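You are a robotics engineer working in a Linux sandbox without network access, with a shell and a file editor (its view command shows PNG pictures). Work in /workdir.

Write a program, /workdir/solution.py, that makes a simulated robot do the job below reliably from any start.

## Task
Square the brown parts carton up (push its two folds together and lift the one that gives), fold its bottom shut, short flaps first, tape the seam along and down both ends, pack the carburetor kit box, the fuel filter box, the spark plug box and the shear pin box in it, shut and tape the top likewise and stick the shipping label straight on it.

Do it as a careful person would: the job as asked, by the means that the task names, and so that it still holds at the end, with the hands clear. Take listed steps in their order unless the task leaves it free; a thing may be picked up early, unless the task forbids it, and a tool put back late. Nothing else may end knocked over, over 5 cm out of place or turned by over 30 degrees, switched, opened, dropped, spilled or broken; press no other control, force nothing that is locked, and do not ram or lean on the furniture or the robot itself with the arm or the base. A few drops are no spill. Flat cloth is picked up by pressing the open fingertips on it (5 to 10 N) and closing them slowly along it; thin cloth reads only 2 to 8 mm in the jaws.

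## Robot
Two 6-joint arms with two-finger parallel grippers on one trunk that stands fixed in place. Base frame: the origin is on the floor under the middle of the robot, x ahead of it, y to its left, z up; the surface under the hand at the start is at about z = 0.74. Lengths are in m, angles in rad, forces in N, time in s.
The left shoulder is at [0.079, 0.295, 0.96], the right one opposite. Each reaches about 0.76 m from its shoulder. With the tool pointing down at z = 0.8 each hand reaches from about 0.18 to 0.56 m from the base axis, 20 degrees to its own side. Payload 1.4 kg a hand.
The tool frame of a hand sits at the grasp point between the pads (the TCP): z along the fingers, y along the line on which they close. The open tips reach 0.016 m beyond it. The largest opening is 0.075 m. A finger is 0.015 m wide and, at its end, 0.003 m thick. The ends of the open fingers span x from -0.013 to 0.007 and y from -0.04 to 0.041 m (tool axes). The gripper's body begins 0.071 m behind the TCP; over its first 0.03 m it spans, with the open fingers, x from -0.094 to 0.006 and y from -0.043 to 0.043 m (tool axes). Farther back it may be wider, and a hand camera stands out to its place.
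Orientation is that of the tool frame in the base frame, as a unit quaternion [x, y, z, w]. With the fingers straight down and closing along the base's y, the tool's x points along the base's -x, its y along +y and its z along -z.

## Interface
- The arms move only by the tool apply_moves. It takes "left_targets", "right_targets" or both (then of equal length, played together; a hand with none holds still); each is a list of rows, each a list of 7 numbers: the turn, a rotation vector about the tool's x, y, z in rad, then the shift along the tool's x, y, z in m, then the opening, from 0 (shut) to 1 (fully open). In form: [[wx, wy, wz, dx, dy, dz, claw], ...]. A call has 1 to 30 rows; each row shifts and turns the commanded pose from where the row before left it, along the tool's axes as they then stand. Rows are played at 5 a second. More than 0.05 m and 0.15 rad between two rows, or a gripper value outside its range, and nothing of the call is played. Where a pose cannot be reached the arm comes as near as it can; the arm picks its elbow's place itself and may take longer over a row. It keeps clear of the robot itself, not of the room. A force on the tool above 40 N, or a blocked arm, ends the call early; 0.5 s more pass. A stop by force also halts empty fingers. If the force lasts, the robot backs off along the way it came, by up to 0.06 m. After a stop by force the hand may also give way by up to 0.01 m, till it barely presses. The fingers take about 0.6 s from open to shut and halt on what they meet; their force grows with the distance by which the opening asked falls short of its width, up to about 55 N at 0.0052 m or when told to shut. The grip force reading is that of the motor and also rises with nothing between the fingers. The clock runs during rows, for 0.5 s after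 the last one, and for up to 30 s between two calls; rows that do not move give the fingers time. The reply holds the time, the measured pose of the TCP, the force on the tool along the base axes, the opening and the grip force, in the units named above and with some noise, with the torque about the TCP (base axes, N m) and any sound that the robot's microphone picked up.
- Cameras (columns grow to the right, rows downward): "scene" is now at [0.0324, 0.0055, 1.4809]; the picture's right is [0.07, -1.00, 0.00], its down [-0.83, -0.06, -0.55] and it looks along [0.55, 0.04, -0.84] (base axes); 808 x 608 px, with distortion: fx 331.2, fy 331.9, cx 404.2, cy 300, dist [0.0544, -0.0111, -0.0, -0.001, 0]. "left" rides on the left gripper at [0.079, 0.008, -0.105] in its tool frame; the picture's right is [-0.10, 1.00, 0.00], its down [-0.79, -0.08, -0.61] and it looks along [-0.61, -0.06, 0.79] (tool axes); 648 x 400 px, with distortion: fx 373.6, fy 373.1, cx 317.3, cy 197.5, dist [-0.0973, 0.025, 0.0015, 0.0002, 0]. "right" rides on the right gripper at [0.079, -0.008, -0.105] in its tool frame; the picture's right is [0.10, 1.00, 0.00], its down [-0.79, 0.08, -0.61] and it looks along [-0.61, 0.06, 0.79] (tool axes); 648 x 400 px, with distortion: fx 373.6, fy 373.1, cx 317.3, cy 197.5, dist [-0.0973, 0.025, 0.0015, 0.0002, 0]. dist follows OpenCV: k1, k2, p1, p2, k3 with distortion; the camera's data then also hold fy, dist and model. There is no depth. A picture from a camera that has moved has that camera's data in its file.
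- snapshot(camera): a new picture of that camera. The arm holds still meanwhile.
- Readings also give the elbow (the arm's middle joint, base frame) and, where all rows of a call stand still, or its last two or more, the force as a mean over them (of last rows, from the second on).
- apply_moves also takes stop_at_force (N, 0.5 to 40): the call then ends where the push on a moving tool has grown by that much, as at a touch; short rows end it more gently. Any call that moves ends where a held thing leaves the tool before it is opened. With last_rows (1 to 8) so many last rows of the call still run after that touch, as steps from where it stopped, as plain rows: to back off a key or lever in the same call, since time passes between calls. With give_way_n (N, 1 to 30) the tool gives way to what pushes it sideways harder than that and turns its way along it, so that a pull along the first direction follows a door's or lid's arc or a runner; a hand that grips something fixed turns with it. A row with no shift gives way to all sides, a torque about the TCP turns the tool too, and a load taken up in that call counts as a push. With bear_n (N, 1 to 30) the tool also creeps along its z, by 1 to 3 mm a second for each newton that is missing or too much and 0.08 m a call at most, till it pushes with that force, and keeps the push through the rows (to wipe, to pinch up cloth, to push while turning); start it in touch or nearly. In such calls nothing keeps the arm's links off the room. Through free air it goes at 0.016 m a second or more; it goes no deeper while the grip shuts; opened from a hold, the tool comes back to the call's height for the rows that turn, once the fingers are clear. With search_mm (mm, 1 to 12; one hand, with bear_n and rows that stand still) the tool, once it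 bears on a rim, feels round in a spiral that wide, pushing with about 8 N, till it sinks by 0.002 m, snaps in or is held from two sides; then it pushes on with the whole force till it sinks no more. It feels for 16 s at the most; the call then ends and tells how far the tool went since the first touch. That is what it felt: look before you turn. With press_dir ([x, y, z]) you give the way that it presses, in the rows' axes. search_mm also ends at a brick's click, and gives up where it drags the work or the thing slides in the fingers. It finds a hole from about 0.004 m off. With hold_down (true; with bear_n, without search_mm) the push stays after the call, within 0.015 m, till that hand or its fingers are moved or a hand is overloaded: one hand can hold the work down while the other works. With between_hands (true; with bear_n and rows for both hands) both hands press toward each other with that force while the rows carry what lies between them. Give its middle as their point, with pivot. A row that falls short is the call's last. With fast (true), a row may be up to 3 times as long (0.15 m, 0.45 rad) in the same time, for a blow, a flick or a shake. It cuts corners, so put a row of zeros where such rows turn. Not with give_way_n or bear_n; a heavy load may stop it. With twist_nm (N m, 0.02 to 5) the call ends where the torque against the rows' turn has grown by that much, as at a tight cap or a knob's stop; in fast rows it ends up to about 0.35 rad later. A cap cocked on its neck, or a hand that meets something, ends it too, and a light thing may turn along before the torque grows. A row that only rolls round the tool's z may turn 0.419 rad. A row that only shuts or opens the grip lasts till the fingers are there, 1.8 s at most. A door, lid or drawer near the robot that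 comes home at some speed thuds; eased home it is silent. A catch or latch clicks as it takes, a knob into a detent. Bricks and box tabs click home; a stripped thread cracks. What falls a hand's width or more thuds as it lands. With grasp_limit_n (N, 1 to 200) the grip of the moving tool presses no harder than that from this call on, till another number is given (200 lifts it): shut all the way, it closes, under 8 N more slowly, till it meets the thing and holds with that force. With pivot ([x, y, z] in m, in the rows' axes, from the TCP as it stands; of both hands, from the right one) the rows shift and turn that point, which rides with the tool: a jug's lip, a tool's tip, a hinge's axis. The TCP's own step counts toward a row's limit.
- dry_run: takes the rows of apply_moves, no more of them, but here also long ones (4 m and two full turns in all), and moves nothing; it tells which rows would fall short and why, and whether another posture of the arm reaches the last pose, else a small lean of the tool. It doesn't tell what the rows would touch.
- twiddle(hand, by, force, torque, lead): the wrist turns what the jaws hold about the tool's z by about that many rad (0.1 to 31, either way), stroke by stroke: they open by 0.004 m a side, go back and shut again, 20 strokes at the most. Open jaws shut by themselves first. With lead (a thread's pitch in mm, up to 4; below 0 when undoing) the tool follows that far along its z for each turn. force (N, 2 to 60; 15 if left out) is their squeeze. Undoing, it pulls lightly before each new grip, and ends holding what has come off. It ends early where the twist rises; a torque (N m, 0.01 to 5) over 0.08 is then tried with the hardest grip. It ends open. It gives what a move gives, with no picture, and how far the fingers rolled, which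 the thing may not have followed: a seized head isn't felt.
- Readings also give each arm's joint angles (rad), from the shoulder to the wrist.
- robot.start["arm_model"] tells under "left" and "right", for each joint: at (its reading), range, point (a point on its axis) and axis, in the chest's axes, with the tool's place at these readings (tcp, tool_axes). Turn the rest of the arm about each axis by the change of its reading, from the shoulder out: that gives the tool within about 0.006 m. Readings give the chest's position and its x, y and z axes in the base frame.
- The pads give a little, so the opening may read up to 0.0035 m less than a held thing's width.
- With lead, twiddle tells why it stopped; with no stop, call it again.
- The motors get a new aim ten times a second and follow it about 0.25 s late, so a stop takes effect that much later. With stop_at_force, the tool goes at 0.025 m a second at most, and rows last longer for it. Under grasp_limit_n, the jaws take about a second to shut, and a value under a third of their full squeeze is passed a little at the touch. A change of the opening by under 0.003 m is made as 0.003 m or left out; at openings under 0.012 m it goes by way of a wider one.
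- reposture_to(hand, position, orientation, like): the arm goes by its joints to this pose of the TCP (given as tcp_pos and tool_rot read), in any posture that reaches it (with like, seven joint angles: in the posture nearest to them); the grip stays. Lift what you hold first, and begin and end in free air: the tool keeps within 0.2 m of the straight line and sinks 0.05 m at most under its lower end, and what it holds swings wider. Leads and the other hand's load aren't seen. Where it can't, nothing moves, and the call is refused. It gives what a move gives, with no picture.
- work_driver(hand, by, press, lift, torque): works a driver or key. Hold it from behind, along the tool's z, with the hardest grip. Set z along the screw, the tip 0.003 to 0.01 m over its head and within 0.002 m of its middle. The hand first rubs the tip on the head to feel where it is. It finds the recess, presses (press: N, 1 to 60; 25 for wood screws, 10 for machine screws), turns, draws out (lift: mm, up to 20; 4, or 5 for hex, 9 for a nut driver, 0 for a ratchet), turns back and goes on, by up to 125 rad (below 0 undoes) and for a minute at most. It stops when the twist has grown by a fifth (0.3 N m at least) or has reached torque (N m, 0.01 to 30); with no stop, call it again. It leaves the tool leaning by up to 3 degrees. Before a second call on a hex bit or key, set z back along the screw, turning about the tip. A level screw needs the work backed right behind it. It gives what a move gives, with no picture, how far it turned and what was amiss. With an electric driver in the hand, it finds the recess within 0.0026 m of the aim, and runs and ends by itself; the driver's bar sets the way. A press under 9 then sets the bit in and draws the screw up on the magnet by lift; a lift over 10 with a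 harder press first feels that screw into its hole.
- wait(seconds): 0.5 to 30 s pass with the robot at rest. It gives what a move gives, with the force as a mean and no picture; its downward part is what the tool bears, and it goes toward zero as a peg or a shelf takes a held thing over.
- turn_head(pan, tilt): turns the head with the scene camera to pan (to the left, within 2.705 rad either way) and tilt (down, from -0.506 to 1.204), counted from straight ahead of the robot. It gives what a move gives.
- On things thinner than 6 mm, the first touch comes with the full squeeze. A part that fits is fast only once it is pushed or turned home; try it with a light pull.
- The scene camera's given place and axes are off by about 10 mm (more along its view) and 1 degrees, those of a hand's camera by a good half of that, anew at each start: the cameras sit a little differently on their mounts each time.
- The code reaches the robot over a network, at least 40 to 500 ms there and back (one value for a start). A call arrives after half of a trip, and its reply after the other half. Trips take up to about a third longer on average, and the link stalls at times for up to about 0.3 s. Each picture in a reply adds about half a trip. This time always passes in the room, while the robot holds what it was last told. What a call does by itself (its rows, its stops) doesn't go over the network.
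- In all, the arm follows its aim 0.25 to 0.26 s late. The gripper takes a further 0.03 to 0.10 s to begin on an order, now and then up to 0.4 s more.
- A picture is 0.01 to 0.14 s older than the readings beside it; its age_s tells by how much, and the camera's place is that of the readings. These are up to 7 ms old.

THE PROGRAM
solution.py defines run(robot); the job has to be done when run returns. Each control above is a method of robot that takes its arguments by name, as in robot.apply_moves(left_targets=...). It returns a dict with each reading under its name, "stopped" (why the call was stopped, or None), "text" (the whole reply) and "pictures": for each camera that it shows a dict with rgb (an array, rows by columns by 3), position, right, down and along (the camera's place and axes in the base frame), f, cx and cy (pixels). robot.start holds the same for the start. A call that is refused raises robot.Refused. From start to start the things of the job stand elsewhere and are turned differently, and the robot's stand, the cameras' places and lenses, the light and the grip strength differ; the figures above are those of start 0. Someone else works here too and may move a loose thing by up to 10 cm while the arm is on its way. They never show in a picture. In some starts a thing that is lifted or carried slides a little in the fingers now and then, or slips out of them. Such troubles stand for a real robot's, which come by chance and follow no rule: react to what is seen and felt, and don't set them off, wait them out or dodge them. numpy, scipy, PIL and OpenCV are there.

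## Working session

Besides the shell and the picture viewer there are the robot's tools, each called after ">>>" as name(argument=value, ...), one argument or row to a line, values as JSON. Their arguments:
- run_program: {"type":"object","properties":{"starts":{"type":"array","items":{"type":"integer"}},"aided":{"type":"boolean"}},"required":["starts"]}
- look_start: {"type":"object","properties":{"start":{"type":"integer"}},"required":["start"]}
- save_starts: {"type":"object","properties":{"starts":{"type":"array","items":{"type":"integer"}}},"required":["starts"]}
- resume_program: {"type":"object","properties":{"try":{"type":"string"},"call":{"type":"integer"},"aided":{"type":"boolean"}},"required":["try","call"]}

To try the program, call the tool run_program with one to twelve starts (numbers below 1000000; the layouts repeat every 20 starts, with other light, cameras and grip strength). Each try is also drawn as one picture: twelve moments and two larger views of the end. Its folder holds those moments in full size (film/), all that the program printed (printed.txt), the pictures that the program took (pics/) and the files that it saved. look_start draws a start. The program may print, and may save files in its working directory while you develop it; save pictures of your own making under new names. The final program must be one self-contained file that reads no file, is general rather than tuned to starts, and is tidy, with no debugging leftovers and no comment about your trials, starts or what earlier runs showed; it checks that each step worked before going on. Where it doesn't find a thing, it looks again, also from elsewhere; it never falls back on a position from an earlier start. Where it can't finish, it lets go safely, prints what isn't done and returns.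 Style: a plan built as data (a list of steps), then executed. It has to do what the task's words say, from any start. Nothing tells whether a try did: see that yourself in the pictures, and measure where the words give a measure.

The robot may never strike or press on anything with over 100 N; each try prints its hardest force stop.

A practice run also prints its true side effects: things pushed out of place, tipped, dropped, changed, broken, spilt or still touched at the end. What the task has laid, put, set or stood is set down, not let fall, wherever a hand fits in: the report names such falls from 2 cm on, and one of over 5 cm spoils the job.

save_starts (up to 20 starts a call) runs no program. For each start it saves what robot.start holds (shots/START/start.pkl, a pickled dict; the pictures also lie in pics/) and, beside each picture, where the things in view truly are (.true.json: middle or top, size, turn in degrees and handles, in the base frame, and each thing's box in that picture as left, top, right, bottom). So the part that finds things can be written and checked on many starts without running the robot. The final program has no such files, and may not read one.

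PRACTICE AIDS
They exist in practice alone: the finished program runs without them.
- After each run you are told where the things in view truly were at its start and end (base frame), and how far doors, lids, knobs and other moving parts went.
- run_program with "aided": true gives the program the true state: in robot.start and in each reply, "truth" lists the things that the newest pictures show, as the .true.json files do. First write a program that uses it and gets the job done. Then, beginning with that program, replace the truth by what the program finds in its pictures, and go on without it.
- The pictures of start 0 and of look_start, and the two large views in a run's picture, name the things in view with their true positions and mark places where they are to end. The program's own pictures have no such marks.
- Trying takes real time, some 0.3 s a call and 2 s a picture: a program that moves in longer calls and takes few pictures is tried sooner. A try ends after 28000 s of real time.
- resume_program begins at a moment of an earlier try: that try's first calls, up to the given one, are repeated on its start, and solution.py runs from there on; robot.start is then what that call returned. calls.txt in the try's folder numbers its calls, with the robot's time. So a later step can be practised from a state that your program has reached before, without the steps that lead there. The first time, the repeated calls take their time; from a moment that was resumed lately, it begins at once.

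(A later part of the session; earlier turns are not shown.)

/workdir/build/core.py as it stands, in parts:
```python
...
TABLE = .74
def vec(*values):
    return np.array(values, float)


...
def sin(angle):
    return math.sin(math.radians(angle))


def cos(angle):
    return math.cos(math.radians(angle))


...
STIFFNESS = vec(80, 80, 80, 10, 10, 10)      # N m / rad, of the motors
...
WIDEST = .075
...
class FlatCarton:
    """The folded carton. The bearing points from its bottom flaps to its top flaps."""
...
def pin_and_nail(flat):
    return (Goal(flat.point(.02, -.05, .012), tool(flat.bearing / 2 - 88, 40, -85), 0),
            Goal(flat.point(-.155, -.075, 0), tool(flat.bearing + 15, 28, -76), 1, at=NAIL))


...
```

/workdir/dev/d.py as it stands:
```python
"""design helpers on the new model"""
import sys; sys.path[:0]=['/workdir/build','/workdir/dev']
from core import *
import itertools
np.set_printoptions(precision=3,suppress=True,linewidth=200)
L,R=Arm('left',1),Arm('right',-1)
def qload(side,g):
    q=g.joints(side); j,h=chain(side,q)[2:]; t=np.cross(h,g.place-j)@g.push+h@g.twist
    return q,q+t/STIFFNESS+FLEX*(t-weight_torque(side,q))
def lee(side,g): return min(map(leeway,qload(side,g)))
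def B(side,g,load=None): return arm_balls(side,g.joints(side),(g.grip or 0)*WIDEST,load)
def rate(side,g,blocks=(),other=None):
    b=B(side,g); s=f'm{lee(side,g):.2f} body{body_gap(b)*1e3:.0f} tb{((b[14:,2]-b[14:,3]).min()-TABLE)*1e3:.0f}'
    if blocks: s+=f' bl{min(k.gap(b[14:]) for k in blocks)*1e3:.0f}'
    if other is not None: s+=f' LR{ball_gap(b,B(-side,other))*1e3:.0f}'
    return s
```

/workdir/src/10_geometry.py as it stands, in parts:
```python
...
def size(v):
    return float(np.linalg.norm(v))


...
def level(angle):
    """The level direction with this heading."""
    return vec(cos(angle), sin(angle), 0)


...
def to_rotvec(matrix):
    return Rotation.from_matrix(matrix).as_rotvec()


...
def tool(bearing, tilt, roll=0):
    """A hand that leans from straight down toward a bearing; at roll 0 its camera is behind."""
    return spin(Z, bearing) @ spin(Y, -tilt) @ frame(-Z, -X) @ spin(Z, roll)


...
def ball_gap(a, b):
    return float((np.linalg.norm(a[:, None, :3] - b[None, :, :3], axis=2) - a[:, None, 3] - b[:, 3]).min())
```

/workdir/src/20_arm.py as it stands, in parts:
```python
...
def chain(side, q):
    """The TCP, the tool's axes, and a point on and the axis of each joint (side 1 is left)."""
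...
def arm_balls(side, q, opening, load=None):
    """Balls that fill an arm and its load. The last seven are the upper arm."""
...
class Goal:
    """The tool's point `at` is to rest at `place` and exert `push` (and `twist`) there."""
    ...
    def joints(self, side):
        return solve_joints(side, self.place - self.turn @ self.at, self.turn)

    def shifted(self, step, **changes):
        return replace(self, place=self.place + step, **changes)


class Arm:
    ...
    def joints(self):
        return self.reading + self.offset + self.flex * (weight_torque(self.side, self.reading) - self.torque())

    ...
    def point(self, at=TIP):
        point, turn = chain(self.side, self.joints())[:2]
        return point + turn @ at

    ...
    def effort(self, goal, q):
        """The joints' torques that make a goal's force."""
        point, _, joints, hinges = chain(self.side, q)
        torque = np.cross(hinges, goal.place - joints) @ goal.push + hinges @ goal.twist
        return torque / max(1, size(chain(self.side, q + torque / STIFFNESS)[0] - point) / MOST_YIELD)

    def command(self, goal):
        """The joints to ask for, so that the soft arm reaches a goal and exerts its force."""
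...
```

>>> run_program(
  starts=[0,3,7,10,12,14,1,2,5,6],
  aided=true,
)

```text
start 0: the program ran to its end; ended at 484 s after 287 calls; force stops 0; side effects: none; picture: runs/079_start0/film.png
truly, at the start (base frame, m): brown parts carton middle [0.413, 0.027, 0.742], turned -75.0 degrees; carburetor kit box middle [0.301, 0.264, 0.757], turned 61.0 degrees; brown parts carton inside top [0.368, 0.015, 0.818], turned -75.0 degrees; fuel filter box middle [0.413, 0.206, 0.761], turned 171.0 degrees; spark plug box middle [0.573, 0.145, 0.753], turned 87.0 degrees; shear pin box middle [0.355, 0.4, 0.755], turned 145.0 degrees; shipping label middle [0.621, -0.263, 0.815], turned -75.0 degrees; brown parts carton back bottom flap middle [0.364, -0.142, 0.751], turned to 0.0 degrees (shut 90.0, open 0.0); brown parts carton front bottom flap middle [0.325, 0.003, 0.742], turned to 0.0 degrees (shut 90.0, open 0.0); brown parts carton left bottom flap middle [0.321, 0.033, 0.748], turned to 0.0 degrees (shut 90.0, open 0.0); brown parts carton back wall middle [0.452, -0.118, 0.751], turned to 178.0 degrees (shut 90.0, open 0.0); brown parts carton left wall middle [0.406, 0.056, 0.748], turned to 2.0 degrees (shut 90.0, open 0.0); brown parts carton back top flap middle [0.541, -0.094, 0.751], turned to 0.0 degrees (shut 90.0, open 0.0); brown parts carton left top flap middle [0.49, 0.079, 0.748], turned to 0.0 degrees (shut 90.0, open 0.0); brown parts carton front top flap middle [0.502, 0.05, 0.742], turned to 0.0 degrees (shut 90.0, open 0.0); red tape gun middle [0.379, -0.373, 0.769], turned -5.0 degrees
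truly, at the end (base frame, m): brown parts carton middle [0.454, 0.035, 0.869], turned 146.0 degrees; carburetor kit box middle [0.514, 0.333, 0.757], turned -30.0 degrees; fuel filter box middle [0.337, 0.273, 0.761], turned -180.0 degrees; spark plug box middle [0.487, 0.48, 0.753], turned -29.0 degrees; shear pin box middle [0.355, 0.4, 0.755], turned 145.0 degrees; shipping label middle [0.621, -0.263, 0.815], turned -75.0 degrees; red tape gun middle [0.399, -0.411, 0.769], turned -100.0 degrees
truly, parts that move: brown parts carton back bottom flap turns from 90 (shut) to 0 (open) degrees: 0 at the start, -49.9 to 90.3 on the way, 53.3 at the end; brown parts carton front bottom flap turns from 90 (shut) to 0 (open) degrees: 0 at the start, 0 to 90.3 on the way, 53.1 at the end; brown parts carton left bottom flap turns from 90 (shut) to 0 (open) degrees: 0 at the start, 0 to 146.6 on the way, 89.2 at the end; brown parts carton back wall turns from 90 (shut) to 0 (open) degrees: 178 at the start, 45 to 178 on the way, 92.6 at the end; brown parts carton left wall turns from 90 (shut) to 0 (open) degrees: 2 at the start, 2 to 135 on the way, 87.4 at the end; brown parts carton back top flap turns from 90 (shut) to 0 (open) degrees: 0 at the start, -0.7 to 2 on the way, 1.4 at the end; brown parts carton left top flap turns from 90 (shut) to 0 (open) degrees: 0 at the start, -0.5 to 0 on the way, -0.4 at the end; brown parts carton front top flap turns from 90 (shut) to 0 (open) degrees: 0 at the start, 0 to 2.9 on the way, 1.7 at the end

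start 3: the program ran to its end; ended at 1356 s after 830 calls; force stops 0; side effects: none; picture: runs/079_start3/film.png
truly, at the start (base frame, m): brown parts carton middle [0.38, 0.039, 0.742], turned -104.0 degrees; carburetor kit box middle [0.379, 0.309, 0.757], turned 57.0 degrees; brown parts carton inside top [0.335, 0.051, 0.818], turned -104.0 degrees; fuel filter box middle [0.516, 0.23, 0.761], turned -168.0 degrees; spark plug box middle [0.216, 0.236, 0.753], turned -124.0 degrees; shear pin box middle [0.267, 0.447, 0.755], turned 1.0 degrees; shipping label middle [0.514, -0.214, 0.815], turned -105.0 degrees; brown parts carton back bottom flap middle [0.255, -0.084, 0.751], turned to 0.0 degrees (shut 90.0, open 0.0); brown parts carton front bottom flap middle [0.292, 0.062, 0.742], turned to 0.0 degrees (shut 90.0, open 0.0); brown parts carton left bottom flap middle [0.303, 0.09, 0.748], turned to 0.0 degrees (shut 90.0, open 0.0); brown parts carton back wall middle [0.343, -0.106, 0.751], turned to 178.0 degrees (shut 90.0, open 0.0); brown parts carton left wall middle [0.388, 0.068, 0.748], turned to 2.0 degrees (shut 90.0, open 0.0); brown parts carton back top flap middle [0.432, -0.129, 0.751], turned to 0.0 degrees (shut 90.0, open 0.0); brown parts carton front top flap middle [0.469, 0.016, 0.742], turned to 0.0 degrees (shut 90.0, open 0.0); brown parts carton left top flap middle [0.472, 0.047, 0.748], turned to 0.0 degrees (shut 90.0, open 0.0); label feeder middle [0.539, -0.221, 0.777], turned -105.0 degrees
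truly, at the end (base frame, m): brown parts carton middle [0.431, 0.119, 0.795], turned 9.0 degrees; carburetor kit box middle [0.394, 0.072, 0.764], turned 11.0 degrees; brown parts carton inside top [0.443, 0.043, 0.748], turned 9.0 degrees; fuel filter box middle [0.405, 0.004, 0.768], turned -169.0 degrees; spark plug box middle [0.502, 0.017, 0.76], turned -172.0 degrees; shear pin box middle [0.492, 0.084, 0.762], turned 8.0 degrees; shipping label middle [0.548, -0.263, 0.815], turned -59.0 degrees; red tape gun middle [0.347, -0.392, 0.769], turned -5.0 degrees
truly, parts that move: brown parts carton back bottom flap turns from 90 (shut) to 0 (open) degrees: 0 at the start, -54.9 to 90.3 on the way, 90 at the end; brown parts carton front bottom flap turns from 90 (shut) to 0 (open) degrees: 0 at the start, 0 to 90.3 on the way, 90 at the end; brown parts carton left bottom flap turns from 90 (shut) to 0 (open) degrees: 0 at the start, 0 to 136.8 on the way, 89.7 at the end; brown parts carton back wall turns from 90 (shut) to 0 (open) degrees: 178 at the start, 45 to 178 on the way, 92.1 at the end; brown parts carton left wall turns from 90 (shut) to 0 (open) degrees: 2 at the start, 2 to 135 on the way, 87.9 at the end; brown parts carton back top flap turns from 90 (shut) to 0 (open) degrees: 0 at the start, -1.6 to 90.3 on the way, 90.3 at the end; brown parts carton front top flap turns from 90 (shut) to 0 (open) degrees: 0 at the start, 0 to 90.3 on the way, 90.3 at the end; brown parts carton left top flap turns from 90 (shut) to 0 (open) degrees: 0 at the start, -71.6 to 135.4 on the way, 90 at the end

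start 7: the program ran to its end; ended at 479 s after 276 calls; force stops 0; side effects: none; picture: runs/079_start7/film.png
truly, at the start (base frame, m): brown parts carton middle [0.458, -0.125, 0.742], turned -104.0 degrees; carburetor kit box middle [0.542, 0.147, 0.757], turned -168.0 degrees; brown parts carton inside top [0.413, -0.114, 0.818], turned -104.0 degrees; fuel filter box middle [0.665, -0.044, 0.761], turned -176.0 degrees; spark plug box middle [0.385, 0.133, 0.753], turned -159.0 degrees; shear pin box middle [0.52, 0.288, 0.755], turned 14.0 degrees; shipping label middle [0.706, -0.412, 0.815], turned -69.0 degrees; brown parts carton back bottom flap middle [0.334, -0.248, 0.751], turned to 0.0 degrees (shut 90.0, open 0.0); brown parts carton front bottom flap middle [0.37, -0.103, 0.742], turned to 0.0 degrees (shut 90.0, open 0.0); brown parts carton left bottom flap middle [0.381, -0.075, 0.748], turned to 0.0 degrees (shut 90.0, open 0.0); brown parts carton back wall middle [0.422, -0.27, 0.751], turned to 178.0 degrees (shut 90.0, open 0.0); brown parts carton left wall middle [0.466, -0.096, 0.748], turned to 2.0 degrees (shut 90.0, open 0.0); brown parts carton back top flap middle [0.511, -0.293, 0.751], turned to 0.0 degrees (shut 90.0, open 0.0); brown parts carton front top flap middle [0.547, -0.147, 0.742], turned to 0.0 degrees (shut 90.0, open 0.0); brown parts carton left top flap middle [0.551, -0.117, 0.748], turned to 0.0 degrees (shut 90.0, open 0.0)
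truly, at the end (base frame, m): brown parts carton middle [0.453, 0.019, 0.869], turned 151.0 degrees; carburetor kit box middle [0.429, 0.389, 0.757], turned -149.0 degrees; fuel filter box middle [0.665, -0.044, 0.761], turned -176.0 degrees; spark plug box middle [0.336, 0.478, 0.753], turned -149.0 degrees; shipping label middle [0.706, -0.412, 0.815], turned -69.0 degrees; red tape gun middle [0.55, -0.497, 0.769], turned -90.0 degrees
truly, parts that move: brown parts carton back bottom flap turns from 90 (shut) to 0 (open) degrees: 0 at the start, -82.1 to 90.3 on the way, 53.3 at the end; brown parts carton front bottom flap turns from 90 (shut) to 0 (open) degrees: 0 at the start, 0 to 90.3 on the way, 53.1 at the end; brown parts carton left bottom flap turns from 90 (shut) to 0 (open) degrees: 0 at the start, 0 to 145.8 on the way, 89.1 at the end; brown parts carton back wall turns from 90 (shut) to 0 (open) degrees: 178 at the start, 45 to 178 on the way, 92.6 at the end; brown parts carton left wall turns from 90 (shut) to 0 (open) degrees: 2 at the start, 2 to 135 on the way, 87.4 at the end; brown parts carton back top flap turns from 90 (shut) to 0 (open) degrees: 0 at the start, -3.4 to 0.5 on the way, -0.8 at the end; brown parts carton front top flap turns from 90 (shut) to 0 (open) degrees: 0 at the start, 0 to 4.1 on the way, 2 at the end; brown parts carton left top flap turns from 90 (shut) to 0 (open) degrees: 0 at the start, -0.8 to 0 on the way, -0.8 at the end

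start 10: the program ran to its end; ended at 515 s after 303 calls; force stops 0; side effects: none; picture: runs/079_start10/film.png
truly, at the start (base frame, m): brown parts carton middle [0.272, -0.085, 0.742], turned -78.0 degrees; carburetor kit box middle [0.481, 0.024, 0.757], turned 22.0 degrees; brown parts carton inside top [0.226, -0.094, 0.818], turned -78.0 degrees; fuel filter box middle [0.421, 0.347, 0.761], turned 62.0 degrees; spark plug box middle [0.3, 0.142, 0.753], turned -81.0 degrees; shear pin box middle [0.273, 0.265, 0.755], turned -81.0 degrees; shipping label middle [0.565, -0.389, 0.815], turned -80.0 degrees; brown parts carton back top flap middle [0.392, -0.213, 0.751], turned to 0.0 degrees (shut 90.0, open 0.0); brown parts carton back wall middle [0.303, -0.231, 0.751], turned to 178.0 degrees (shut 90.0, open 0.0); brown parts carton front top flap middle [0.361, -0.066, 0.742], turned to 0.0 degrees (shut 90.0, open 0.0); brown parts carton left top flap middle [0.351, -0.037, 0.748], turned to 0.0 degrees (shut 90.0, open 0.0); brown parts carton back bottom flap middle [0.213, -0.25, 0.751], turned to 0.0 degrees (shut 90.0, open 0.0); brown parts carton left wall middle [0.266, -0.055, 0.748], turned to 2.0 degrees (shut 90.0, open 0.0); brown parts carton front bottom flap middle [0.183, -0.104, 0.742], turned to 0.0 degrees (shut 90.0, open 0.0); brown parts carton left bottom flap middle [0.18, -0.073, 0.748], turned to 0.0 degrees (shut 90.0, open 0.0); red tape gun middle [0.328, -0.419, 0.769], turned -6.0 degrees
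truly, at the end (base frame, m): carburetor kit box middle [0.495, 0.47, 0.757], turned -29.0 degrees; spark plug box middle [0.547, 0.294, 0.753], turned -30.0 degrees; shipping label middle [0.565, -0.389, 0.815], turned -80.0 degrees; red tape gun middle [0.353, -0.409, 0.769], turned -101.0 degrees; label feeder middle [0.591, -0.384, 0.777], turned -80.0 degrees
truly, parts that move: brown parts carton back top flap turns from 90 (shut) to 0 (open) degrees: 0 at the start, -1.7 to 1.1 on the way, -0.9 at the end; brown parts carton back wall turns from 90 (shut) to 0 (open) degrees: 178 at the start, 45 to 178 on the way, 92.6 at the end; brown parts carton front top flap turns from 90 (shut) to 0 (open) degrees: 0 at the start, 0 to 3.7 on the way, 3.7 at the end; brown parts carton left top flap turns from 90 (shut) to 0 (open) degrees: 0 at the start, -0.4 to 0 on the way, -0.4 at the end; brown parts carton back bottom flap turns from 90 (shut) to 0 (open) degrees: 0 at the start, -86.4 to 90.3 on the way, 53.2 at the end; brown parts carton left wall turns from 90 (shut) to 0 (open) degrees: 2 at the start, 2 to 135 on the way, 87.4 at the end; brown parts carton front bottom flap turns from 90 (shut) to 0 (open) degrees: 0 at the start, 0 to 90.3 on the way, 53.1 at the end; brown parts carton left bottom flap turns from 90 (shut) to 0 (open) degrees: 0 at the start, 0 to 146.5 on the way, 89.2 at the end

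start 12: the program ran to its end; ended at 858 s after 510 calls; force stops 0; side effects: none; picture: runs/079_start12/film.png
truly, at the start (base frame, m): brown parts carton middle [0.422, 0.019, 0.742], turned -82.0 degrees; carburetor kit box middle [0.422, 0.247, 0.757], turned -101.0 degrees; brown parts carton inside top [0.375, 0.012, 0.818], turned -82.0 degrees; fuel filter box middle [0.404, 0.355, 0.761], turned 0.0 degrees; spark plug box middle [0.221, 0.347, 0.753], turned -162.0 degrees; shear pin box middle [0.278, 0.185, 0.755], turned 44.0 degrees; shipping label middle [0.392, -0.353, 0.815], turned -91.0 degrees; brown parts carton back bottom flap middle [0.352, -0.142, 0.751], turned to 0.0 degrees (shut 90.0, open 0.0); brown parts carton front bottom flap middle [0.331, 0.006, 0.742], turned to 0.0 degrees (shut 90.0, open 0.0); brown parts carton back wall middle [0.443, -0.13, 0.751], turned to 178.0 degrees (shut 90.0, open 0.0); brown parts carton left bottom flap middle [0.331, 0.036, 0.748], turned to 0.0 degrees (shut 90.0, open 0.0); brown parts carton left wall middle [0.418, 0.049, 0.748], turned to 2.0 degrees (shut 90.0, open 0.0); brown parts carton back top flap middle [0.533, -0.117, 0.751], turned to 0.0 degrees (shut 90.0, open 0.0); brown parts carton front top flap middle [0.512, 0.031, 0.742], turned to 0.0 degrees (shut 90.0, open 0.0); brown parts carton left top flap middle [0.504, 0.061, 0.748], turned to 0.0 degrees (shut 90.0, open 0.0); label feeder middle [0.418, -0.353, 0.777], turned -91.0 degrees
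truly, at the end (base frame, m): brown parts carton middle [0.449, 0.031, 0.795], turned -33.0 degrees; carburetor kit box middle [0.395, 0.014, 0.764], turned 148.0 degrees; brown parts carton inside top [0.407, -0.034, 0.748], turned -33.0 degrees; fuel filter box middle [0.347, -0.037, 0.768], turned -34.0 degrees; shipping label middle [0.392, -0.353, 0.815], turned -91.0 degrees; red tape gun middle [0.405, -0.607, 0.769], turned -128.0 degrees; label feeder middle [0.418, -0.353, 0.777], turned -91.0 degrees
truly, parts that move: brown parts carton back bottom flap turns from 90 (shut) to 0 (open) degrees: 0 at the start, -67.6 to 90.3 on the way, 90.2 at the end; brown parts carton front bottom flap turns from 90 (shut) to 0 (open) degrees: 0 at the start, -2.9 to 90.3 on the way, 90.2 at the end; brown parts carton back wall turns from 90 (shut) to 0 (open) degrees: 178 at the start, 45 to 178 on the way, 92.6 at the end; brown parts carton left bottom flap turns from 90 (shut) to 0 (open) degrees: 0 at the start, 0 to 150.6 on the way, 89.9 at the end; brown parts carton left wall turns from 90 (shut) to 0 (open) degrees: 2 at the start, 2 to 135 on the way, 87.4 at the end; brown parts carton back top flap turns from 90 (shut) to 0 (open) degrees: 0 at the start, -1.5 to 1.9 on the way, 1.4 at the end; brown parts carton front top flap turns from 90 (shut) to 0 (open) degrees: 0 at the start, 0 to 3.4 on the way, 1.4 at the end; brown parts carton left top flap turns from 90 (shut) to 0 (open) degrees: 0 at the start, -72.4 to 4.4 on the way, -40.6 at the end

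start 14: the program ran to its end; ended at 968 s after 494 calls; force stops 0; side effects: none; picture: runs/079_start14/film.png
truly, at the start (base frame, m): brown parts carton middle [0.248, 0.019, 0.742], turned -87.0 degrees; carburetor kit box middle [0.417, 0.276, 0.757], turned -2.0 degrees; brown parts carton inside top [0.201, 0.016, 0.818], turned -87.0 degrees; fuel filter box middle [0.386, 0.189, 0.761], turned 143.0 degrees; spark plug box middle [0.242, 0.265, 0.753], turned -20.0 degrees; shear pin box middle [0.244, 0.393, 0.755], turned -167.0 degrees; shipping label middle [0.518, -0.277, 0.815], turned -79.0 degrees; brown parts carton back wall middle [0.257, -0.131, 0.751], turned to 178.0 degrees (shut 90.0, open 0.0); brown parts carton back top flap middle [0.348, -0.125, 0.751], turned to 0.0 degrees (shut 90.0, open 0.0); brown parts carton left wall middle [0.246, 0.049, 0.748], turned to 2.0 degrees (shut 90.0, open 0.0); brown parts carton front top flap middle [0.339, 0.024, 0.742], turned to 0.0 degrees (shut 90.0, open 0.0); brown parts carton left top flap middle [0.333, 0.054, 0.748], turned to 0.0 degrees (shut 90.0, open 0.0); brown parts carton back bottom flap middle [0.166, -0.136, 0.751], turned to 0.0 degrees (shut 90.0, open 0.0); brown parts carton left bottom flap middle [0.159, 0.044, 0.748], turned to 0.0 degrees (shut 90.0, open 0.0); carton leaflet middle [0.656, 0.142, 0.873], turned -93.0 degrees; label feeder middle [0.543, -0.272, 0.777], turned -79.0 degrees
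truly, at the end (base frame, m): brown parts carton middle [0.536, 0.134, 0.869], turned 130.0 degrees; carburetor kit box middle [0.417, 0.276, 0.757], turned -2.0 degrees; fuel filter box middle [0.485, 0.479, 0.761], turned 152.0 degrees; shipping label middle [0.518, -0.277, 0.815], turned -79.0 degrees; red tape gun middle [0.37, -0.41, 0.769], turned -85.0 degrees; label feeder middle [0.543, -0.272, 0.777], turned -79.0 degrees
truly, parts that move: brown parts carton back wall turns from 90 (shut) to 0 (open) degrees: 178 at the start, 45 to 178 on the way, 89.9 at the end; brown parts carton back top flap turns from 90 (shut) to 0 (open) degrees: 0 at the start, -22.7 to 0.5 on the way, -10.7 at the end; brown parts carton left wall turns from 90 (shut) to 0 (open) degrees: 2 at the start, 2 to 135 on the way, 90.1 at the end; brown parts carton front top flap turns from 90 (shut) to 0 (open) degrees: 0 at the start, 0 to 9.6 on the way, 1.3 at the end; brown parts carton left top flap turns from 90 (shut) to 0 (open) degrees: 0 at the start, 0 to 2 on the way, 1.5 at the end; brown parts carton back bottom flap turns from 90 (shut) to 0 (open) degrees: 0 at the start, -49 to 90.3 on the way, 90.3 at the end; brown parts carton left bottom flap turns from 90 (shut) to 0 (open) degrees: 0 at the start, 0 to 133.4 on the way, 90 at the end; brown parts carton front bottom flap turns from 90 (shut) to 0 (open) degrees: 0 at the start, -2.6 to 90.3 on the way, 90.1 at the end

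start 1: the program ran to its end; ended at 322 s after 168 calls; force stops 0; side effects: none; picture: runs/079_start1/film.png
truly, at the start (base frame, m): brown parts carton middle [0.48, 0.015, 0.742], turned -90.0 degrees; carburetor kit box middle [0.596, 0.358, 0.757], turned -162.0 degrees; brown parts carton inside top [0.433, 0.015, 0.818], turned -90.0 degrees; fuel filter box middle [0.438, 0.406, 0.761], turned -26.0 degrees; spark plug box middle [0.59, 0.214, 0.753], turned -137.0 degrees; shear pin box middle [0.374, 0.302, 0.755], turned -178.0 degrees; shipping label middle [0.65, -0.305, 0.815], turned -90.0 degrees; brown parts carton back bottom flap middle [0.389, -0.135, 0.751], turned to 0.0 degrees (shut 90.0, open 0.0); brown parts carton front bottom flap middle [0.389, 0.015, 0.742], turned to 0.0 degrees (shut 90.0, open 0.0); brown parts carton left bottom flap middle [0.393, 0.045, 0.748], turned to 0.0 degrees (shut 90.0, open 0.0); brown parts carton back wall middle [0.48, -0.135, 0.751], turned to 178.0 degrees (shut 90.0, open 0.0); brown parts carton left wall middle [0.48, 0.045, 0.748], turned to 2.0 degrees (shut 90.0, open 0.0); brown parts carton back top flap middle [0.571, -0.135, 0.751], turned to 0.0 degrees (shut 90.0, open 0.0); brown parts carton front top flap middle [0.571, 0.015, 0.742], turned to 0.0 degrees (shut 90.0, open 0.0); brown parts carton left top flap middle [0.567, 0.045, 0.748], turned to 0.0 degrees (shut 90.0, open 0.0); red tape gun middle [0.489, -0.441, 0.769], turned 2.0 degrees
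truly, at the end (base frame, m): carburetor kit box middle [0.596, 0.358, 0.757], turned -162.0 degrees; spark plug box middle [0.551, 0.509, 0.753], turned 150.0 degrees; shipping label middle [0.65, -0.305, 0.815], turned -90.0 degrees; red tape gun middle [0.489, -0.441, 0.769], turned 2.0 degrees
truly, parts that move: brown parts carton back bottom flap turns from 90 (shut) to 0 (open) degrees: 0 at the start, -62.1 to 0.4 on the way, -38.8 at the end; brown parts carton front bottom flap turns from 90 (shut) to 0 (open) degrees: 0 at the start, -0.1 to 0.2 on the way, 0.2 at the end; brown parts carton left bottom flap turns from 90 (shut) to 0 (open) degrees: 0 at the start, 0 to 0.2 on the way, 0.2 at the end; brown parts carton back wall turns from 90 (shut) to 0 (open) degrees: 178 at the start, 178 to 178 on the way, 178 at the end; brown parts carton left wall turns from 90 (shut) to 0 (open) degrees: 2 at the start, 2 to 2 on the way, 2 at the end; brown parts carton back top flap turns from 90 (shut) to 0 (open) degrees: 0 at the start, -1.3 to 0 on the way, -1.1 at the end; brown parts carton front top flap turns from 90 (shut) to 0 (open) degrees: 0 at the start, 0 to 1.8 on the way, 1.1 at the end; brown parts carton left top flap turns from 90 (shut) to 0 (open) degrees: 0 at the start, -1.3 to 0 on the way, -1.1 at the end

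start 2: the program ran to its end; ended at 1260 s after 765 calls; force stops 0; side effects: none; picture: runs/079_start2/film.png
truly, at the start (base frame, m): brown parts carton middle [0.359, -0.049, 0.742], turned -71.0 degrees; carburetor kit box middle [0.316, 0.298, 0.757], turned 180.0 degrees; brown parts carton inside top [0.315, -0.064, 0.818], turned -71.0 degrees; fuel filter box middle [0.542, 0.258, 0.761], turned -8.0 degrees; spark plug box middle [0.3, 0.145, 0.753], turned -114.0 degrees; shear pin box middle [0.535, 0.149, 0.755], turned -52.0 degrees; shipping label middle [0.666, -0.315, 0.815], turned -95.0 degrees; brown parts carton front bottom flap middle [0.273, -0.078, 0.742], turned to 0.0 degrees (shut 90.0, open 0.0); brown parts carton left bottom flap middle [0.267, -0.049, 0.748], turned to 0.0 degrees (shut 90.0, open 0.0); brown parts carton back bottom flap middle [0.322, -0.22, 0.751], turned to 0.0 degrees (shut 90.0, open 0.0); brown parts carton left wall middle [0.349, -0.02, 0.748], turned to 2.0 degrees (shut 90.0, open 0.0); brown parts carton back wall middle [0.408, -0.19, 0.751], turned to 178.0 degrees (shut 90.0, open 0.0); brown parts carton left top flap middle [0.432, 0.008, 0.748], turned to 0.0 degrees (shut 90.0, open 0.0); brown parts carton front top flap middle [0.446, -0.019, 0.742], turned to 0.0 degrees (shut 90.0, open 0.0); brown parts carton back top flap middle [0.495, -0.16, 0.751], turned to 0.0 degrees (shut 90.0, open 0.0); red tape gun middle [0.433, -0.41, 0.769], turned -2.0 degrees
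truly, at the end (base frame, m): brown parts carton middle [0.429, 0.112, 0.795], turned 9.0 degrees; carburetor kit box middle [0.396, 0.066, 0.764], turned -168.0 degrees; fuel filter box middle [0.411, -0.006, 0.768], turned 12.0 degrees; spark plug box middle [0.502, 0.014, 0.76], turned -169.0 degrees; shear pin box middle [0.493, 0.079, 0.762], turned 12.0 degrees; red tape gun middle [0.433, -0.408, 0.769], turned -4.0 degrees
truly, parts that move: brown parts carton front bottom flap turns from 90 (shut) to 0 (open) degrees: 0 at the start, 0 to 90.3 on the way, 90 at the end; brown parts carton left bottom flap turns from 90 (shut) to 0 (open) degrees: 0 at the start, 0 to 138.8 on the way, 89.7 at the end; brown parts carton back bottom flap turns from 90 (shut) to 0 (open) degrees: 0 at the start, -71.7 to 90.3 on the way, 90 at the end; brown parts carton left wall turns from 90 (shut) to 0 (open) degrees: 2 at the start, 2 to 135 on the way, 87.5 at the end; brown parts carton back wall turns from 90 (shut) to 0 (open) degrees: 178 at the start, 45 to 178 on the way, 92.5 at the end; brown parts carton left top flap turns from 90 (shut) to 0 (open) degrees: 0 at the start, -74.4 to 135.4 on the way, 89.9 at the end; brown parts carton front top flap turns from 90 (shut) to 0 (open) degrees: 0 at the start, 0 to 90.3 on the way, 90.2 at the end; brown parts carton back top flap turns from 90 (shut) to 0 (open) degrees: 0 at the start, -1.5 to 90.3 on the way, 90.2 at the end

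start 5: the program ran to its end; ended at 1258 s after 814 calls; force stops 0; side effects: none; picture: runs/079_start5/film.png
truly, at the start (base frame, m): brown parts carton middle [0.43, -0.035, 0.742], turned -90.0 degrees; carburetor kit box middle [0.529, 0.322, 0.757], turned -129.0 degrees; brown parts carton inside top [0.383, -0.035, 0.818], turned -90.0 degrees; fuel filter box middle [0.48, 0.202, 0.761], turned 113.0 degrees; spark plug box middle [0.34, 0.181, 0.753], turned -32.0 degrees; shear pin box middle [0.321, 0.377, 0.755], turned -175.0 degrees; shipping label middle [0.6, -0.355, 0.815], turned -90.0 degrees; red tape gun middle [0.439, -0.491, 0.769], turned 2.0 degrees; brown parts carton left bottom flap middle [0.343, -0.005, 0.748], turned to 0.0 degrees (shut 90.0, open 0.0); brown parts carton left wall middle [0.43, -0.005, 0.748], turned to 2.0 degrees (shut 90.0, open 0.0); brown parts carton front bottom flap middle [0.339, -0.035, 0.742], turned to 0.0 degrees (shut 90.0, open 0.0); brown parts carton right bottom flap middle [0.343, -0.215, 0.744], turned to -0.0 degrees (shut 90.0, open 0.0); brown parts carton back bottom flap middle [0.339, -0.185, 0.751], turned to 0.0 degrees (shut 90.0, open 0.0); brown parts carton left top flap middle [0.517, -0.005, 0.748], turned to 0.0 degrees (shut 90.0, open 0.0); brown parts carton right wall middle [0.43, -0.215, 0.744], turned to 2.0 degrees (shut 90.0, open 0.0); brown parts carton back wall middle [0.43, -0.185, 0.751], turned to 178.0 degrees (shut 90.0, open 0.0)
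truly, at the end (base frame, m): brown parts carton middle [0.427, 0.113, 0.795], turned 10.0 degrees; carburetor kit box middle [0.393, 0.064, 0.764], turned -169.0 degrees; fuel filter box middle [0.402, -0.008, 0.768], turned -171.0 degrees; spark plug box middle [0.499, 0.009, 0.76], turned 11.0 degrees; shear pin box middle [0.49, 0.075, 0.762], turned -169.0 degrees; red tape gun middle [0.432, -0.481, 0.769], turned 0.0 degrees
truly, parts that move: brown parts carton left bottom flap turns from 90 (shut) to 0 (open) degrees: 0 at the start, 0 to 138.1 on the way, 89.7 at the end; brown parts carton left wall turns from 90 (shut) to 0 (open) degrees: 2 at the start, 2 to 135 on the way, 88.3 at the end; brown parts carton front bottom flap turns from 90 (shut) to 0 (open) degrees: 0 at the start, 0 to 90.3 on the way, 90 at the end; brown parts carton right bottom flap turns from 90 (shut) to 0 (open) degrees: -0 at the start, -0 to 148.4 on the way, 89.7 at the end; brown parts carton back bottom flap turns from 90 (shut) to 0 (open) degrees: 0 at the start, -84.9 to 90.3 on the way, 90 at the end; brown parts carton left top flap turns from 90 (shut) to 0 (open) degrees: 0 at the start, -69.3 to 135.2 on the way, 89.9 at the end; brown parts carton right wall turns from 90 (shut) to 0 (open) degrees: 2 at the start, 2 to 135 on the way, 88.3 at the end; brown parts carton back wall turns from 90 (shut) to 0 (open) degrees: 178 at the start, 45 to 178 on the way, 91.7 at the end

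start 6: the program ran to its end; ended at 326 s after 212 calls; force stops 0; side effects: none; picture: runs/079_start6/film.png
truly, at the start (base frame, m): carburetor kit box middle [0.629, 0.15, 0.757], turned 6.0 degrees; brown parts carton inside top [0.249, -0.147, 0.818], turned -104.0 degrees; fuel filter box middle [0.513, 0.075, 0.761], turned -151.0 degrees; spark plug box middle [0.345, 0.072, 0.753], turned -134.0 degrees; shear pin box middle [0.519, 0.231, 0.755], turned -135.0 degrees; shipping label middle [0.223, -0.471, 0.815], turned -147.0 degrees; brown parts carton front top flap middle [0.384, -0.181, 0.742], turned to 0.0 degrees (shut 90.0, open 0.0); brown parts carton left top flap middle [0.387, -0.151, 0.748], turned to 0.0 degrees (shut 90.0, open 0.0); brown parts carton back top flap middle [0.348, -0.326, 0.751], turned to 0.0 degrees (shut 90.0, open 0.0); brown parts carton back wall middle [0.259, -0.304, 0.751], turned to 178.0 degrees (shut 90.0, open 0.0); brown parts carton left wall middle [0.302, -0.129, 0.748], turned to 2.0 degrees (shut 90.0, open 0.0); brown parts carton front bottom flap middle [0.207, -0.137, 0.742], turned to 0.0 degrees (shut 90.0, open 0.0); brown parts carton left bottom flap middle [0.218, -0.108, 0.748], turned to 0.0 degrees (shut 90.0, open 0.0); brown parts carton back bottom flap middle [0.17, -0.282, 0.751], turned to 0.0 degrees (shut 90.0, open 0.0); label feeder middle [0.238, -0.493, 0.777], turned -147.0 degrees; carton leaflet middle [0.614, -0.409, 0.873], turned -137.0 degrees
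truly, at the end (base frame, m): carton leaflet middle [0.614, -0.409, 0.873], turned -137.0 degrees
truly, parts that move: brown parts carton front top flap turns from 90 (shut) to 0 (open) degrees: 0 at the start, 0 to 0 on the way, 0 at the end; brown parts carton left top flap turns from 90 (shut) to 0 (open) degrees: 0 at the start, 0 to 0 on the way, 0 at the end; brown parts carton back top flap turns from 90 (shut) to 0 (open) degrees: 0 at the start, 0 to 0 on the way, 0 at the end; brown parts carton back wall turns from 90 (shut) to 0 (open) degrees: 178 at the start, 178 to 178 on the way, 178 at the end; brown parts carton left wall turns from 90 (shut) to 0 (open) degrees: 2 at the start, 2 to 2 on the way, 2 at the end; brown parts carton front bottom flap turns from 90 (shut) to 0 (open) degrees: 0 at the start, 0 to 0 on the way, 0 at the end; brown parts carton left bottom flap turns from 90 (shut) to 0 (open) degrees: 0 at the start, 0 to 0 on the way, 0 at the end; brown parts carton back bottom flap turns from 90 (shut) to 0 (open) degrees: 0 at the start, 0 to 0 on the way, 0 at the end
```

```bash
cd /workdir; dev/st 079 150
```

```text
079_start0 #263 9 'the tape gun has been moved') @confirm:1162<grip_gun:1611<take_gun:1780
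    #272 9 'the tape gun has been moved') @confirm:1162<grip_gun:1611<take_gun:1780
    #281 9 'the tape gun has been moved') @confirm:1162<grip_gun:1611<take_gun:1780
    END FAIL 9 t 484 real 546
079_start1 #104 2 '(stopped in row 1 (left hand): the arm was blocked (hand on something outside); the commanded pose is now the measured one)') @raise_flap:1344
    #129 2 '(stopped in row 3 (left hand): the arm was blocked (hand on something outside); the commanded pose is now the measured one)') @raise_flap:1344
    #161 2 'the fingertip does not meet the edge of the flap') @meet_edge:1312<raise_flap:1327
    END FAIL 2 t 321 real 329
079_start2 END done t 1260 real 1575
079_start3 #158 2 'the flat carton cannot be brought within reach') @place_flat:1300<raise_flap:1319
    #208 2 'the flat carton cannot be brought within reach') @place_flat:1300<raise_flap:1319
    #806 28 'the label is not where it was') @take_label:2125
    #815 28 'the label is not where it was') @take_label:2125
    #824 28 'the label is not where it was') @take_label:2125
    END FAIL 28 t 1356 real 1704
079_start5 #524 20 'the shear pin box is not between the fingers') @see_grip:1958<pack:2055
    #725 27 'the right hand falls short of its goal') @travel:655<travel:1128<carry:1835<shift_carton:1859
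    #735 27 'the right hand falls short of its goal') @travel:655<travel:1128<carry:1835<shift_carton:1859
    END done t 1258 real 1613
079_start6 #66 0 'the tape gun is not to be seen') @find:1153<survey:1212
    #136 0 'the tape gun is not to be seen') @find:1153<survey:1212
    #207 0 'the tape gun is not to be seen') @find:1153<survey:1212
    END FAIL 0 t 326 real 352
079_start7 #252 9 'the tape gun has been moved') @confirm:1162<grip_gun:1611<take_gun:1780
    #261 9 'the tape gun has been moved') @confirm:1162<grip_gun:1611<take_gun:1780
    #270 9 'the tape gun has been moved') @confirm:1162<grip_gun:1611<take_gun:1780
    END FAIL 9 t 479 real 540
079_start10 #279 9 'the tape gun has been moved') @confirm:1162<grip_gun:1611<take_gun:1780
    #288 9 'the tape gun has been moved') @confirm:1162<grip_gun:1611<take_gun:1780
    #297 9 'the tape gun has been moved') @confirm:1162<grip_gun:1611<take_gun:1780
    END FAIL 9 t 515 real 582
079_start12 #414 17 'the carburetor kit box is not between the fingers') @see_grip:1958<pack:2055
    #483 19 'the left hand falls short of its goal') @travel:655<travel:1128<grip_box:1939<move_box:2007
    #493 19 'the left hand falls short of its goal') @travel:655<travel:1128<grip_box:1939<move_box:2007
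    #503 19 'the left hand falls short of its goal') @travel:655<travel:1128<grip_box:1939<move_box:2007
    END FAIL 19 t 858 real 996
079_start14 #244 7 'a long flap is not creased') @fold_long_flaps:1569
    #294 7 'a long flap is not creased') @fold_long_flaps:1569
    #378 10 'the left hand falls short of its goal') @near_end:1756<tape:1791
    #430 10 'the left hand falls short of its goal') @near_end:1756<tape:1791
    #482 10 'the left hand falls short of its goal') @near_end:1756<tape:1791
    END FAIL 10 t 968 real 1229
```

```bash
cd /workdir; grep -h -A1 "look scene" runs/079_start*/log.txt | grep "confirm tape gun" | cut -c1-80 | sort | uniq -c | sort -k5 | awk '{printf "%s | ", substr($0,30)} END{print ""}'; dev/lg 079_start0 9 9 150 | head -8; dev/lg 079_start1 2 2 135 | grep -v "look scene$\|^@\|^print\|^TROUBLE" | sed -n '3,22p'
```

```text
([-1,-1,0] -1.3 87 75) | ([-1,-1,0] -1.4 87 73) | ([-1,-1,0] -1.7 86 66) | ([-1,-5,0] -217m 86 76) | ([-2,-1,0] -1.4 87 71) | ([-75,-217,0] 136.5 84 60) | ([-75,-217,0] 136.5 85 60) | ([-75,-218,0] 136.5 84 60) | ([-81,-213,0] 136.7 88 58) | ([-82,-212,0] 136.0 88 58) | ([-82,-213,0] 136.3 88 58) | ([0,-2,0] -648m 88 87) | ([0,-3,0] -329m 87 85) | ([0,-4,0] -221m 86 83) | ([0,19,0] 6.8 78 53) | ([1,-3,0] 1.3 78 40) | ([1,1,0] 1.4 86 41) | ([1,19,0] 6.8 78 51) | ([2,-1,0] 163m 79 59) | ([2,-5,0] -74m 90 46) | ([2,0,0] 1.1 81 48) | ([2,0,0] 1.1 86 43) | ([2,0,0] 1.8 84 44) | ([2,1,0] 1.5 86 66) | ([2,19,0] 6.3 79 51) | ([3,-1,0] 216m 79 55) | ([3,1,0] 1.1 84 65) | None | 
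### 079_start0
== 9 take the tape gun for the bottom (call 259, t 440)
#260 look scene >carton [403,-32] -33.3 -3.8 [97.4,99.1,56.0,48.7] 95 (err [-6,-5] 1 true 89,89,53,53)
#261 look scene >find tape gun ([385,-322,769] -99.4 80 100)
#262 R 388,-354,803 e123,128,-210 o60
#263 look scene >confirm tape gun ([-75,-218,0] 136.5 84 60)
print: Trying to take the tape gun for the bottom: the tape gun has been moved.
TROUBLE 9 Trouble('the tape gun has been moved')
#87 look scene >find flat carton ([476,-61,740] 595m 97 100) >ease 290m
#88 L 436,-159,740 e250,-604,-232 o0
#89 R 344,-92,797 e94,364,-230 o75
#90 look scene >confirm flat carton ([0,-1,0] 283m 98 58)
#91 L 497,-106,742 e0,4,-46 o0 R 353,-137,753 e-2,1,-41 o75
#92 L 494,-112,753 e31,-48,86 o0
#93 R 355,-138,758 e13,7,12 o75 >miss [2,0,4]
#94 R 358,-140,759 e3,-2,-2 o75 >miss [2,2,2]
#95 R 369,-137,765 e8,1,1 o75 >miss [-2,-2,-4]
#96 R 376,-137,765 e7,0,0 o75 >miss [-2,-1,-3]
#97 R 382,-137,764 e6,0,1 o75 >miss [-1,-1,-3]
#98 R 384,-138,759 e2,0,-2 o75 >miss [5,0,1]
#99 R 385,-137,760 e-3,1,0 o75 >edge 0m -0m 2m >flap 0m 75m 7
#100 L 495,-112,753 e40,-45,82 o0 R 385,-140,775 e-27,-10,-5 o75 >flap 9.9 75m 7
#101 L 497,-111,755 e47,-43,82 o0 R 386,-142,783 e-43,-18,-34 o75 >flap 18.0 75m 7
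#102 L 497,-111,754 e50,-41,81 o0 R 388,-144,790 e-47,-19,-43 o75 >flap 23.9 75m 7
#103 L 498,-112,755 e53,-41,80 o0 R 392,-145,796 e-50,-20,-48 o75 >flap 29.8 76m 7
#104 L 505,-116,761 e60,-45,87 o0 R 385,-149,795 e-60,-23,-55 o75 stopped in row 1 (left hand): the arm was blocked (hand on something 
#106 L 493,-110,824 e-8,4,62 o0
#107 reposture_to
```

```bash
cd /workdir; ls runs/079_start1 | grep -v pkl; sed -n '100,105p' runs/079_start1/calls.txt | cut -c1-200; dev/lg 079_start1 2 2 135 | grep -B3 "#129"|cut -c1-120; dev/py <<'E'
from d import *
for c,b,F,nm in (((.476,-.061),.6,17,'1 blocked'),((.426,-.118),-12,18,'7 ok/blocked'),((.41,.035),-8,18,'14 ok'),((.429,-.056),8,18,'12 ok')):
  flat=FlatCarton(vec(*c,TABLE),b); pin,nail=pin_and_nail(flat)
  for h in (0,5):
    g=replace(pin,push=-F*Z-h*level(b)); q=g.joints(1); t=L.effort(g,q); dq=t/STIFFNESS
    print(nm,h,dq.round(2),'rot %.2f'%size(to_rotvec(chain(1,q)[1].T@chain(1,q+dq)[1])),'pos %.0f'%(1e3*size(chain(1,q)[0]-chain(1,q+dq)[0])))
  up=replace(nail,place=flat.point(-.07,-.075,.07),push=7*level(b))
  for p in ((.02,-.05),(-.02,0),(0,-.01),(-.02,.015)):
    g=replace(pin,place=flat.point(*p,.012),push=-17*Z)
    def cmd(arm,g): return arm_balls(arm.side,arm.command(g),g.grip*WIDEST)
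    L.reading=R.reading=np.ones(6)
    print('    ',p,rate(1,g,other=nail),rate(1,g,other=up)[-5:],'cmdgap %.0f'%(1e3*ball_gap(cmd(L,g),cmd(R,up)))) if 0 else None
E
```

```text
calls.txt
core_used.py
film
film.png
log.txt
marks.txt
pics
printed.txt
solution.py
100 176.5 s apply_moves
101 178.0 s apply_moves
102 179.2 s apply_moves
103 180.2 s apply_moves
104 181.6 s apply_moves
105 181.9 s snapshot
#126 L 503,-112,754 e41,-45,84 o0 R 402,-149,783 e-26,-11,0 o75 >flap 14.7 72m 7
#127 L 504,-112,754 e48,-42,83 o0 R 411,-151,801 e-35,-17,-24 o75 >flap 32.5 70m 7
#128 L 504,-112,755 e52,-40,82 o0 R 435,-148,824 e-23,-15,-22 o75 >flap 60.6 69m 7
#129 L 510,-115,762 e60,-42,87 o0 R 453,-148,832 e-18,-14,-31 o75 stopped in row 3 (left hand): the arm was blocked (han
1 blocked 0 [ 0.    0.1   0.05  0.08  0.15 -0.04] rot 0.27 pos 102
1 blocked 5 [ 0.02  0.1   0.06  0.14  0.09 -0.03] rot 0.29 pos 103
7 ok/blocked 0 [ 0.    0.1   0.05  0.09  0.15 -0.04] rot 0.27 pos 103
7 ok/blocked 5 [ 0.02  0.09  0.06  0.14  0.09 -0.03] rot 0.29 pos 103
14 ok 0 [ 0.    0.1   0.05  0.06  0.21 -0.05] rot 0.28 pos 95
14 ok 5 [ 0.01  0.1   0.06  0.14  0.15 -0.04] rot 0.32 pos 102
12 ok 0 [ 0.    0.1   0.05  0.11  0.15 -0.04] rot 0.28 pos 102
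12 ok 5 [ 0.02  0.09  0.06  0.15  0.08 -0.03] rot 0.30 pos 103
```

```bash
cd /workdir; dev/py <<'E'
from d import *
L.reading=R.reading=np.ones(6)
for c,b in (((.476,-.061),.6),((.426,-.118),-12),((.41,.035),-8),((.426,-.05),15)):
  flat=FlatCarton(vec(*c,TABLE),b); _,nail=pin_and_nail(flat)
  ups=[nail.shifted(level(b)*.027)]+[replace(nail,place=flat.point(-.053-.075*cos(a),-.075,.075*sin(a)),push=8*(Z*cos(a)+level(b)*sin(a))+4*(level(b)*cos(a)-Z*sin(a))) for a in (30,55,74)]
  for p,be,roll in (((.02,-.03),-88,-85),((0,-.0),-88,-85),((-.02,.015),-88,-85),((0,.01),-70,-70),((0,.015),-100,-95)):
    g=Goal(flat.point(*p,.012),tool(b/2+be,28,roll),0,-12*Z-6*level(b))
    def cmd(arm,g): return arm_balls(arm.side,arm.command(g),g.grip*WIDEST)
    print(c,b,p,be,roll,rate(1,g),'LR',[round(1e3*ball_gap(B(1,g),B(-1,u))) for u in ups],'cmd',[round(1e3*ball_gap(cmd(L,g),cmd(R,u))) for u in ups],'y %.0f'%(1e3*size(chain(1,L.command(g))[0]-chain(1,g.joints(1))[0])))
E
```

```text
Traceback (most recent call last):
  File "<stdin>", line 9, in <module>
  File "<stdin>", line 8, in cmd
  File "/workdir/build/core.py", line 337, in command
    if goal.push.any() and size(goal.place - self.point(goal.at)) < .025:
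                                             ~~~~~~~~~~^^^^^^^^^
  File "/workdir/build/core.py", line 295, in point
    point, turn = chain(self.side, self.joints())[:2]
                                   ~~~~~~~~~~~^^
  File "/workdir/build/core.py", line 289, in joints
    return self.reading + self.offset + self.flex * (weight_torque(self.side, self.reading) - self.torque())
                                                                                              ~~~~~~~~~~~^^
  File "/workdir/build/core.py", line 286, in torque
    return STIFFNESS * (self.aim_joints() - self.reading)
                        ~~~~~~~~~~~~~~~^^
  File "/workdir/build/core.py", line 283, in aim_joints
    return solve_joints(self.side, *self.aim)
TypeError: Value after * must be an iterable, not NoneType
```

```bash
cd /workdir; cat >> dev/d.py <<'E'
for _a in (L,R): _a.reading=np.ones(6); _a.aim=chain(_a.side,_a.reading)[:2]; _a.opening=0
def cmd(arm,g): return arm_balls(arm.side,arm.command(g),(g.grip or 0)*WIDEST)
def yld(arm,g): return round(1e3*size(chain(arm.side,arm.command(g))[0]-chain(arm.side,g.joints(arm.side))[0]))
E
dev/py <<'E'
from d import *
for c,b in (((.476,-.061),.6),((.426,-.118),-12),((.41,.035),-8),((.426,-.05),15)):
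  flat=FlatCarton(vec(*c,TABLE),b); _,nail=pin_and_nail(flat)
  ups=[nail.shifted(level(b)*.027)]+[replace(nail,place=flat.point(-.053-.075*cos(a),-.075,.075*sin(a)),push=8*(Z*cos(a)+level(b)*sin(a))+4*(level(b)*cos(a)-Z*sin(a))) for a in (30,55,74)]
  for p,be,roll in (((.02,-.02),-88,-85),((0,-.0),-88,-85),((-.02,.015),-88,-85),((0,.01),-70,-70)):
    g=Goal(flat.point(*p,.012),tool(b/2+be,28,roll),0,-12*Z-6*level(b))
    print(c,b,p,be,roll,rate(1,g)[:6],'LR',[round(1e3*ball_gap(B(1,g),B(-1,u))) for u in ups],'cmd',[round(1e3*ball_gap(cmd(L,g),cmd(R,u))) for u in ups],yld(L,g))
E
```

```text
(0.476, -0.061) 0.6 (0.02, -0.02) -88 -85 m-0.10 LR [28, 24, 35, 39] cmd [45, 39, 42, 37] 112
(0.476, -0.061) 0.6 (0, -0.0) -88 -85 m0.53  LR [43, 45, 56, 46] cmd [55, 46, 49, 47] 98
(0.476, -0.061) 0.6 (-0.02, 0.015) -88 -85 m0.71  LR [54, 53, 51, 50] cmd [54, 53, 59, 61] 96
(0.476, -0.061) 0.6 (0, 0.01) -70 -70 m0.82  LR [43, 52, 47, 43] cmd [52, 49, 56, 59] 104
(0.426, -0.118) -12 (0.02, -0.02) -88 -85 m-0.10 LR [18, 13, 28, 27] cmd [33, 22, 34, 31] 113
(0.426, -0.118) -12 (0, -0.0) -88 -85 m0.51  LR [34, 37, 44, 34] cmd [47, 36, 43, 44] 101
(0.426, -0.118) -12 (-0.02, 0.015) -88 -85 m0.70  LR [47, 51, 49, 45] cmd [53, 51, 55, 59] 99
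(0.426, -0.118) -12 (0, 0.01) -70 -70 m0.80  LR [30, 42, 34, 30] cmd [47, 44, 49, 53] 104
(0.41, 0.035) -8 (0.02, -0.02) -88 -85 m0.81  LR [19, 18, 34, 32] cmd [28, 16, 30, 29] 88
(0.41, 0.035) -8 (0, -0.0) -88 -85 m0.88  LR [37, 39, 48, 38] cmd [41, 34, 46, 44] 85
(0.41, 0.035) -8 (-0.02, 0.015) -88 -85 m0.93  LR [50, 52, 50, 49] cmd [40, 52, 56, 58] 82
(0.41, 0.035) -8 (0, 0.01) -70 -70 m1.06  LR [34, 45, 38, 34] cmd [36, 46, 51, 53] 98
(0.426, -0.05) 15 (0.02, -0.02) -88 -85 m0.82  LR [39, 37, 45, 53] cmd [59, 48, 45, 38] 97
(0.426, -0.05) 15 (0, -0.0) -88 -85 m0.93  LR [54, 54, 58, 51] cmd [60, 54, 54, 51] 94
(0.426, -0.05) 15 (-0.02, 0.015) -88 -85 m1.02  LR [56, 54, 52, 50] cmd [61, 62, 65, 65] 92
(0.426, -0.05) 15 (0, 0.01) -70 -70 m1.09  LR [55, 55, 51, 48] cmd [62, 62, 66, 67] 105
```

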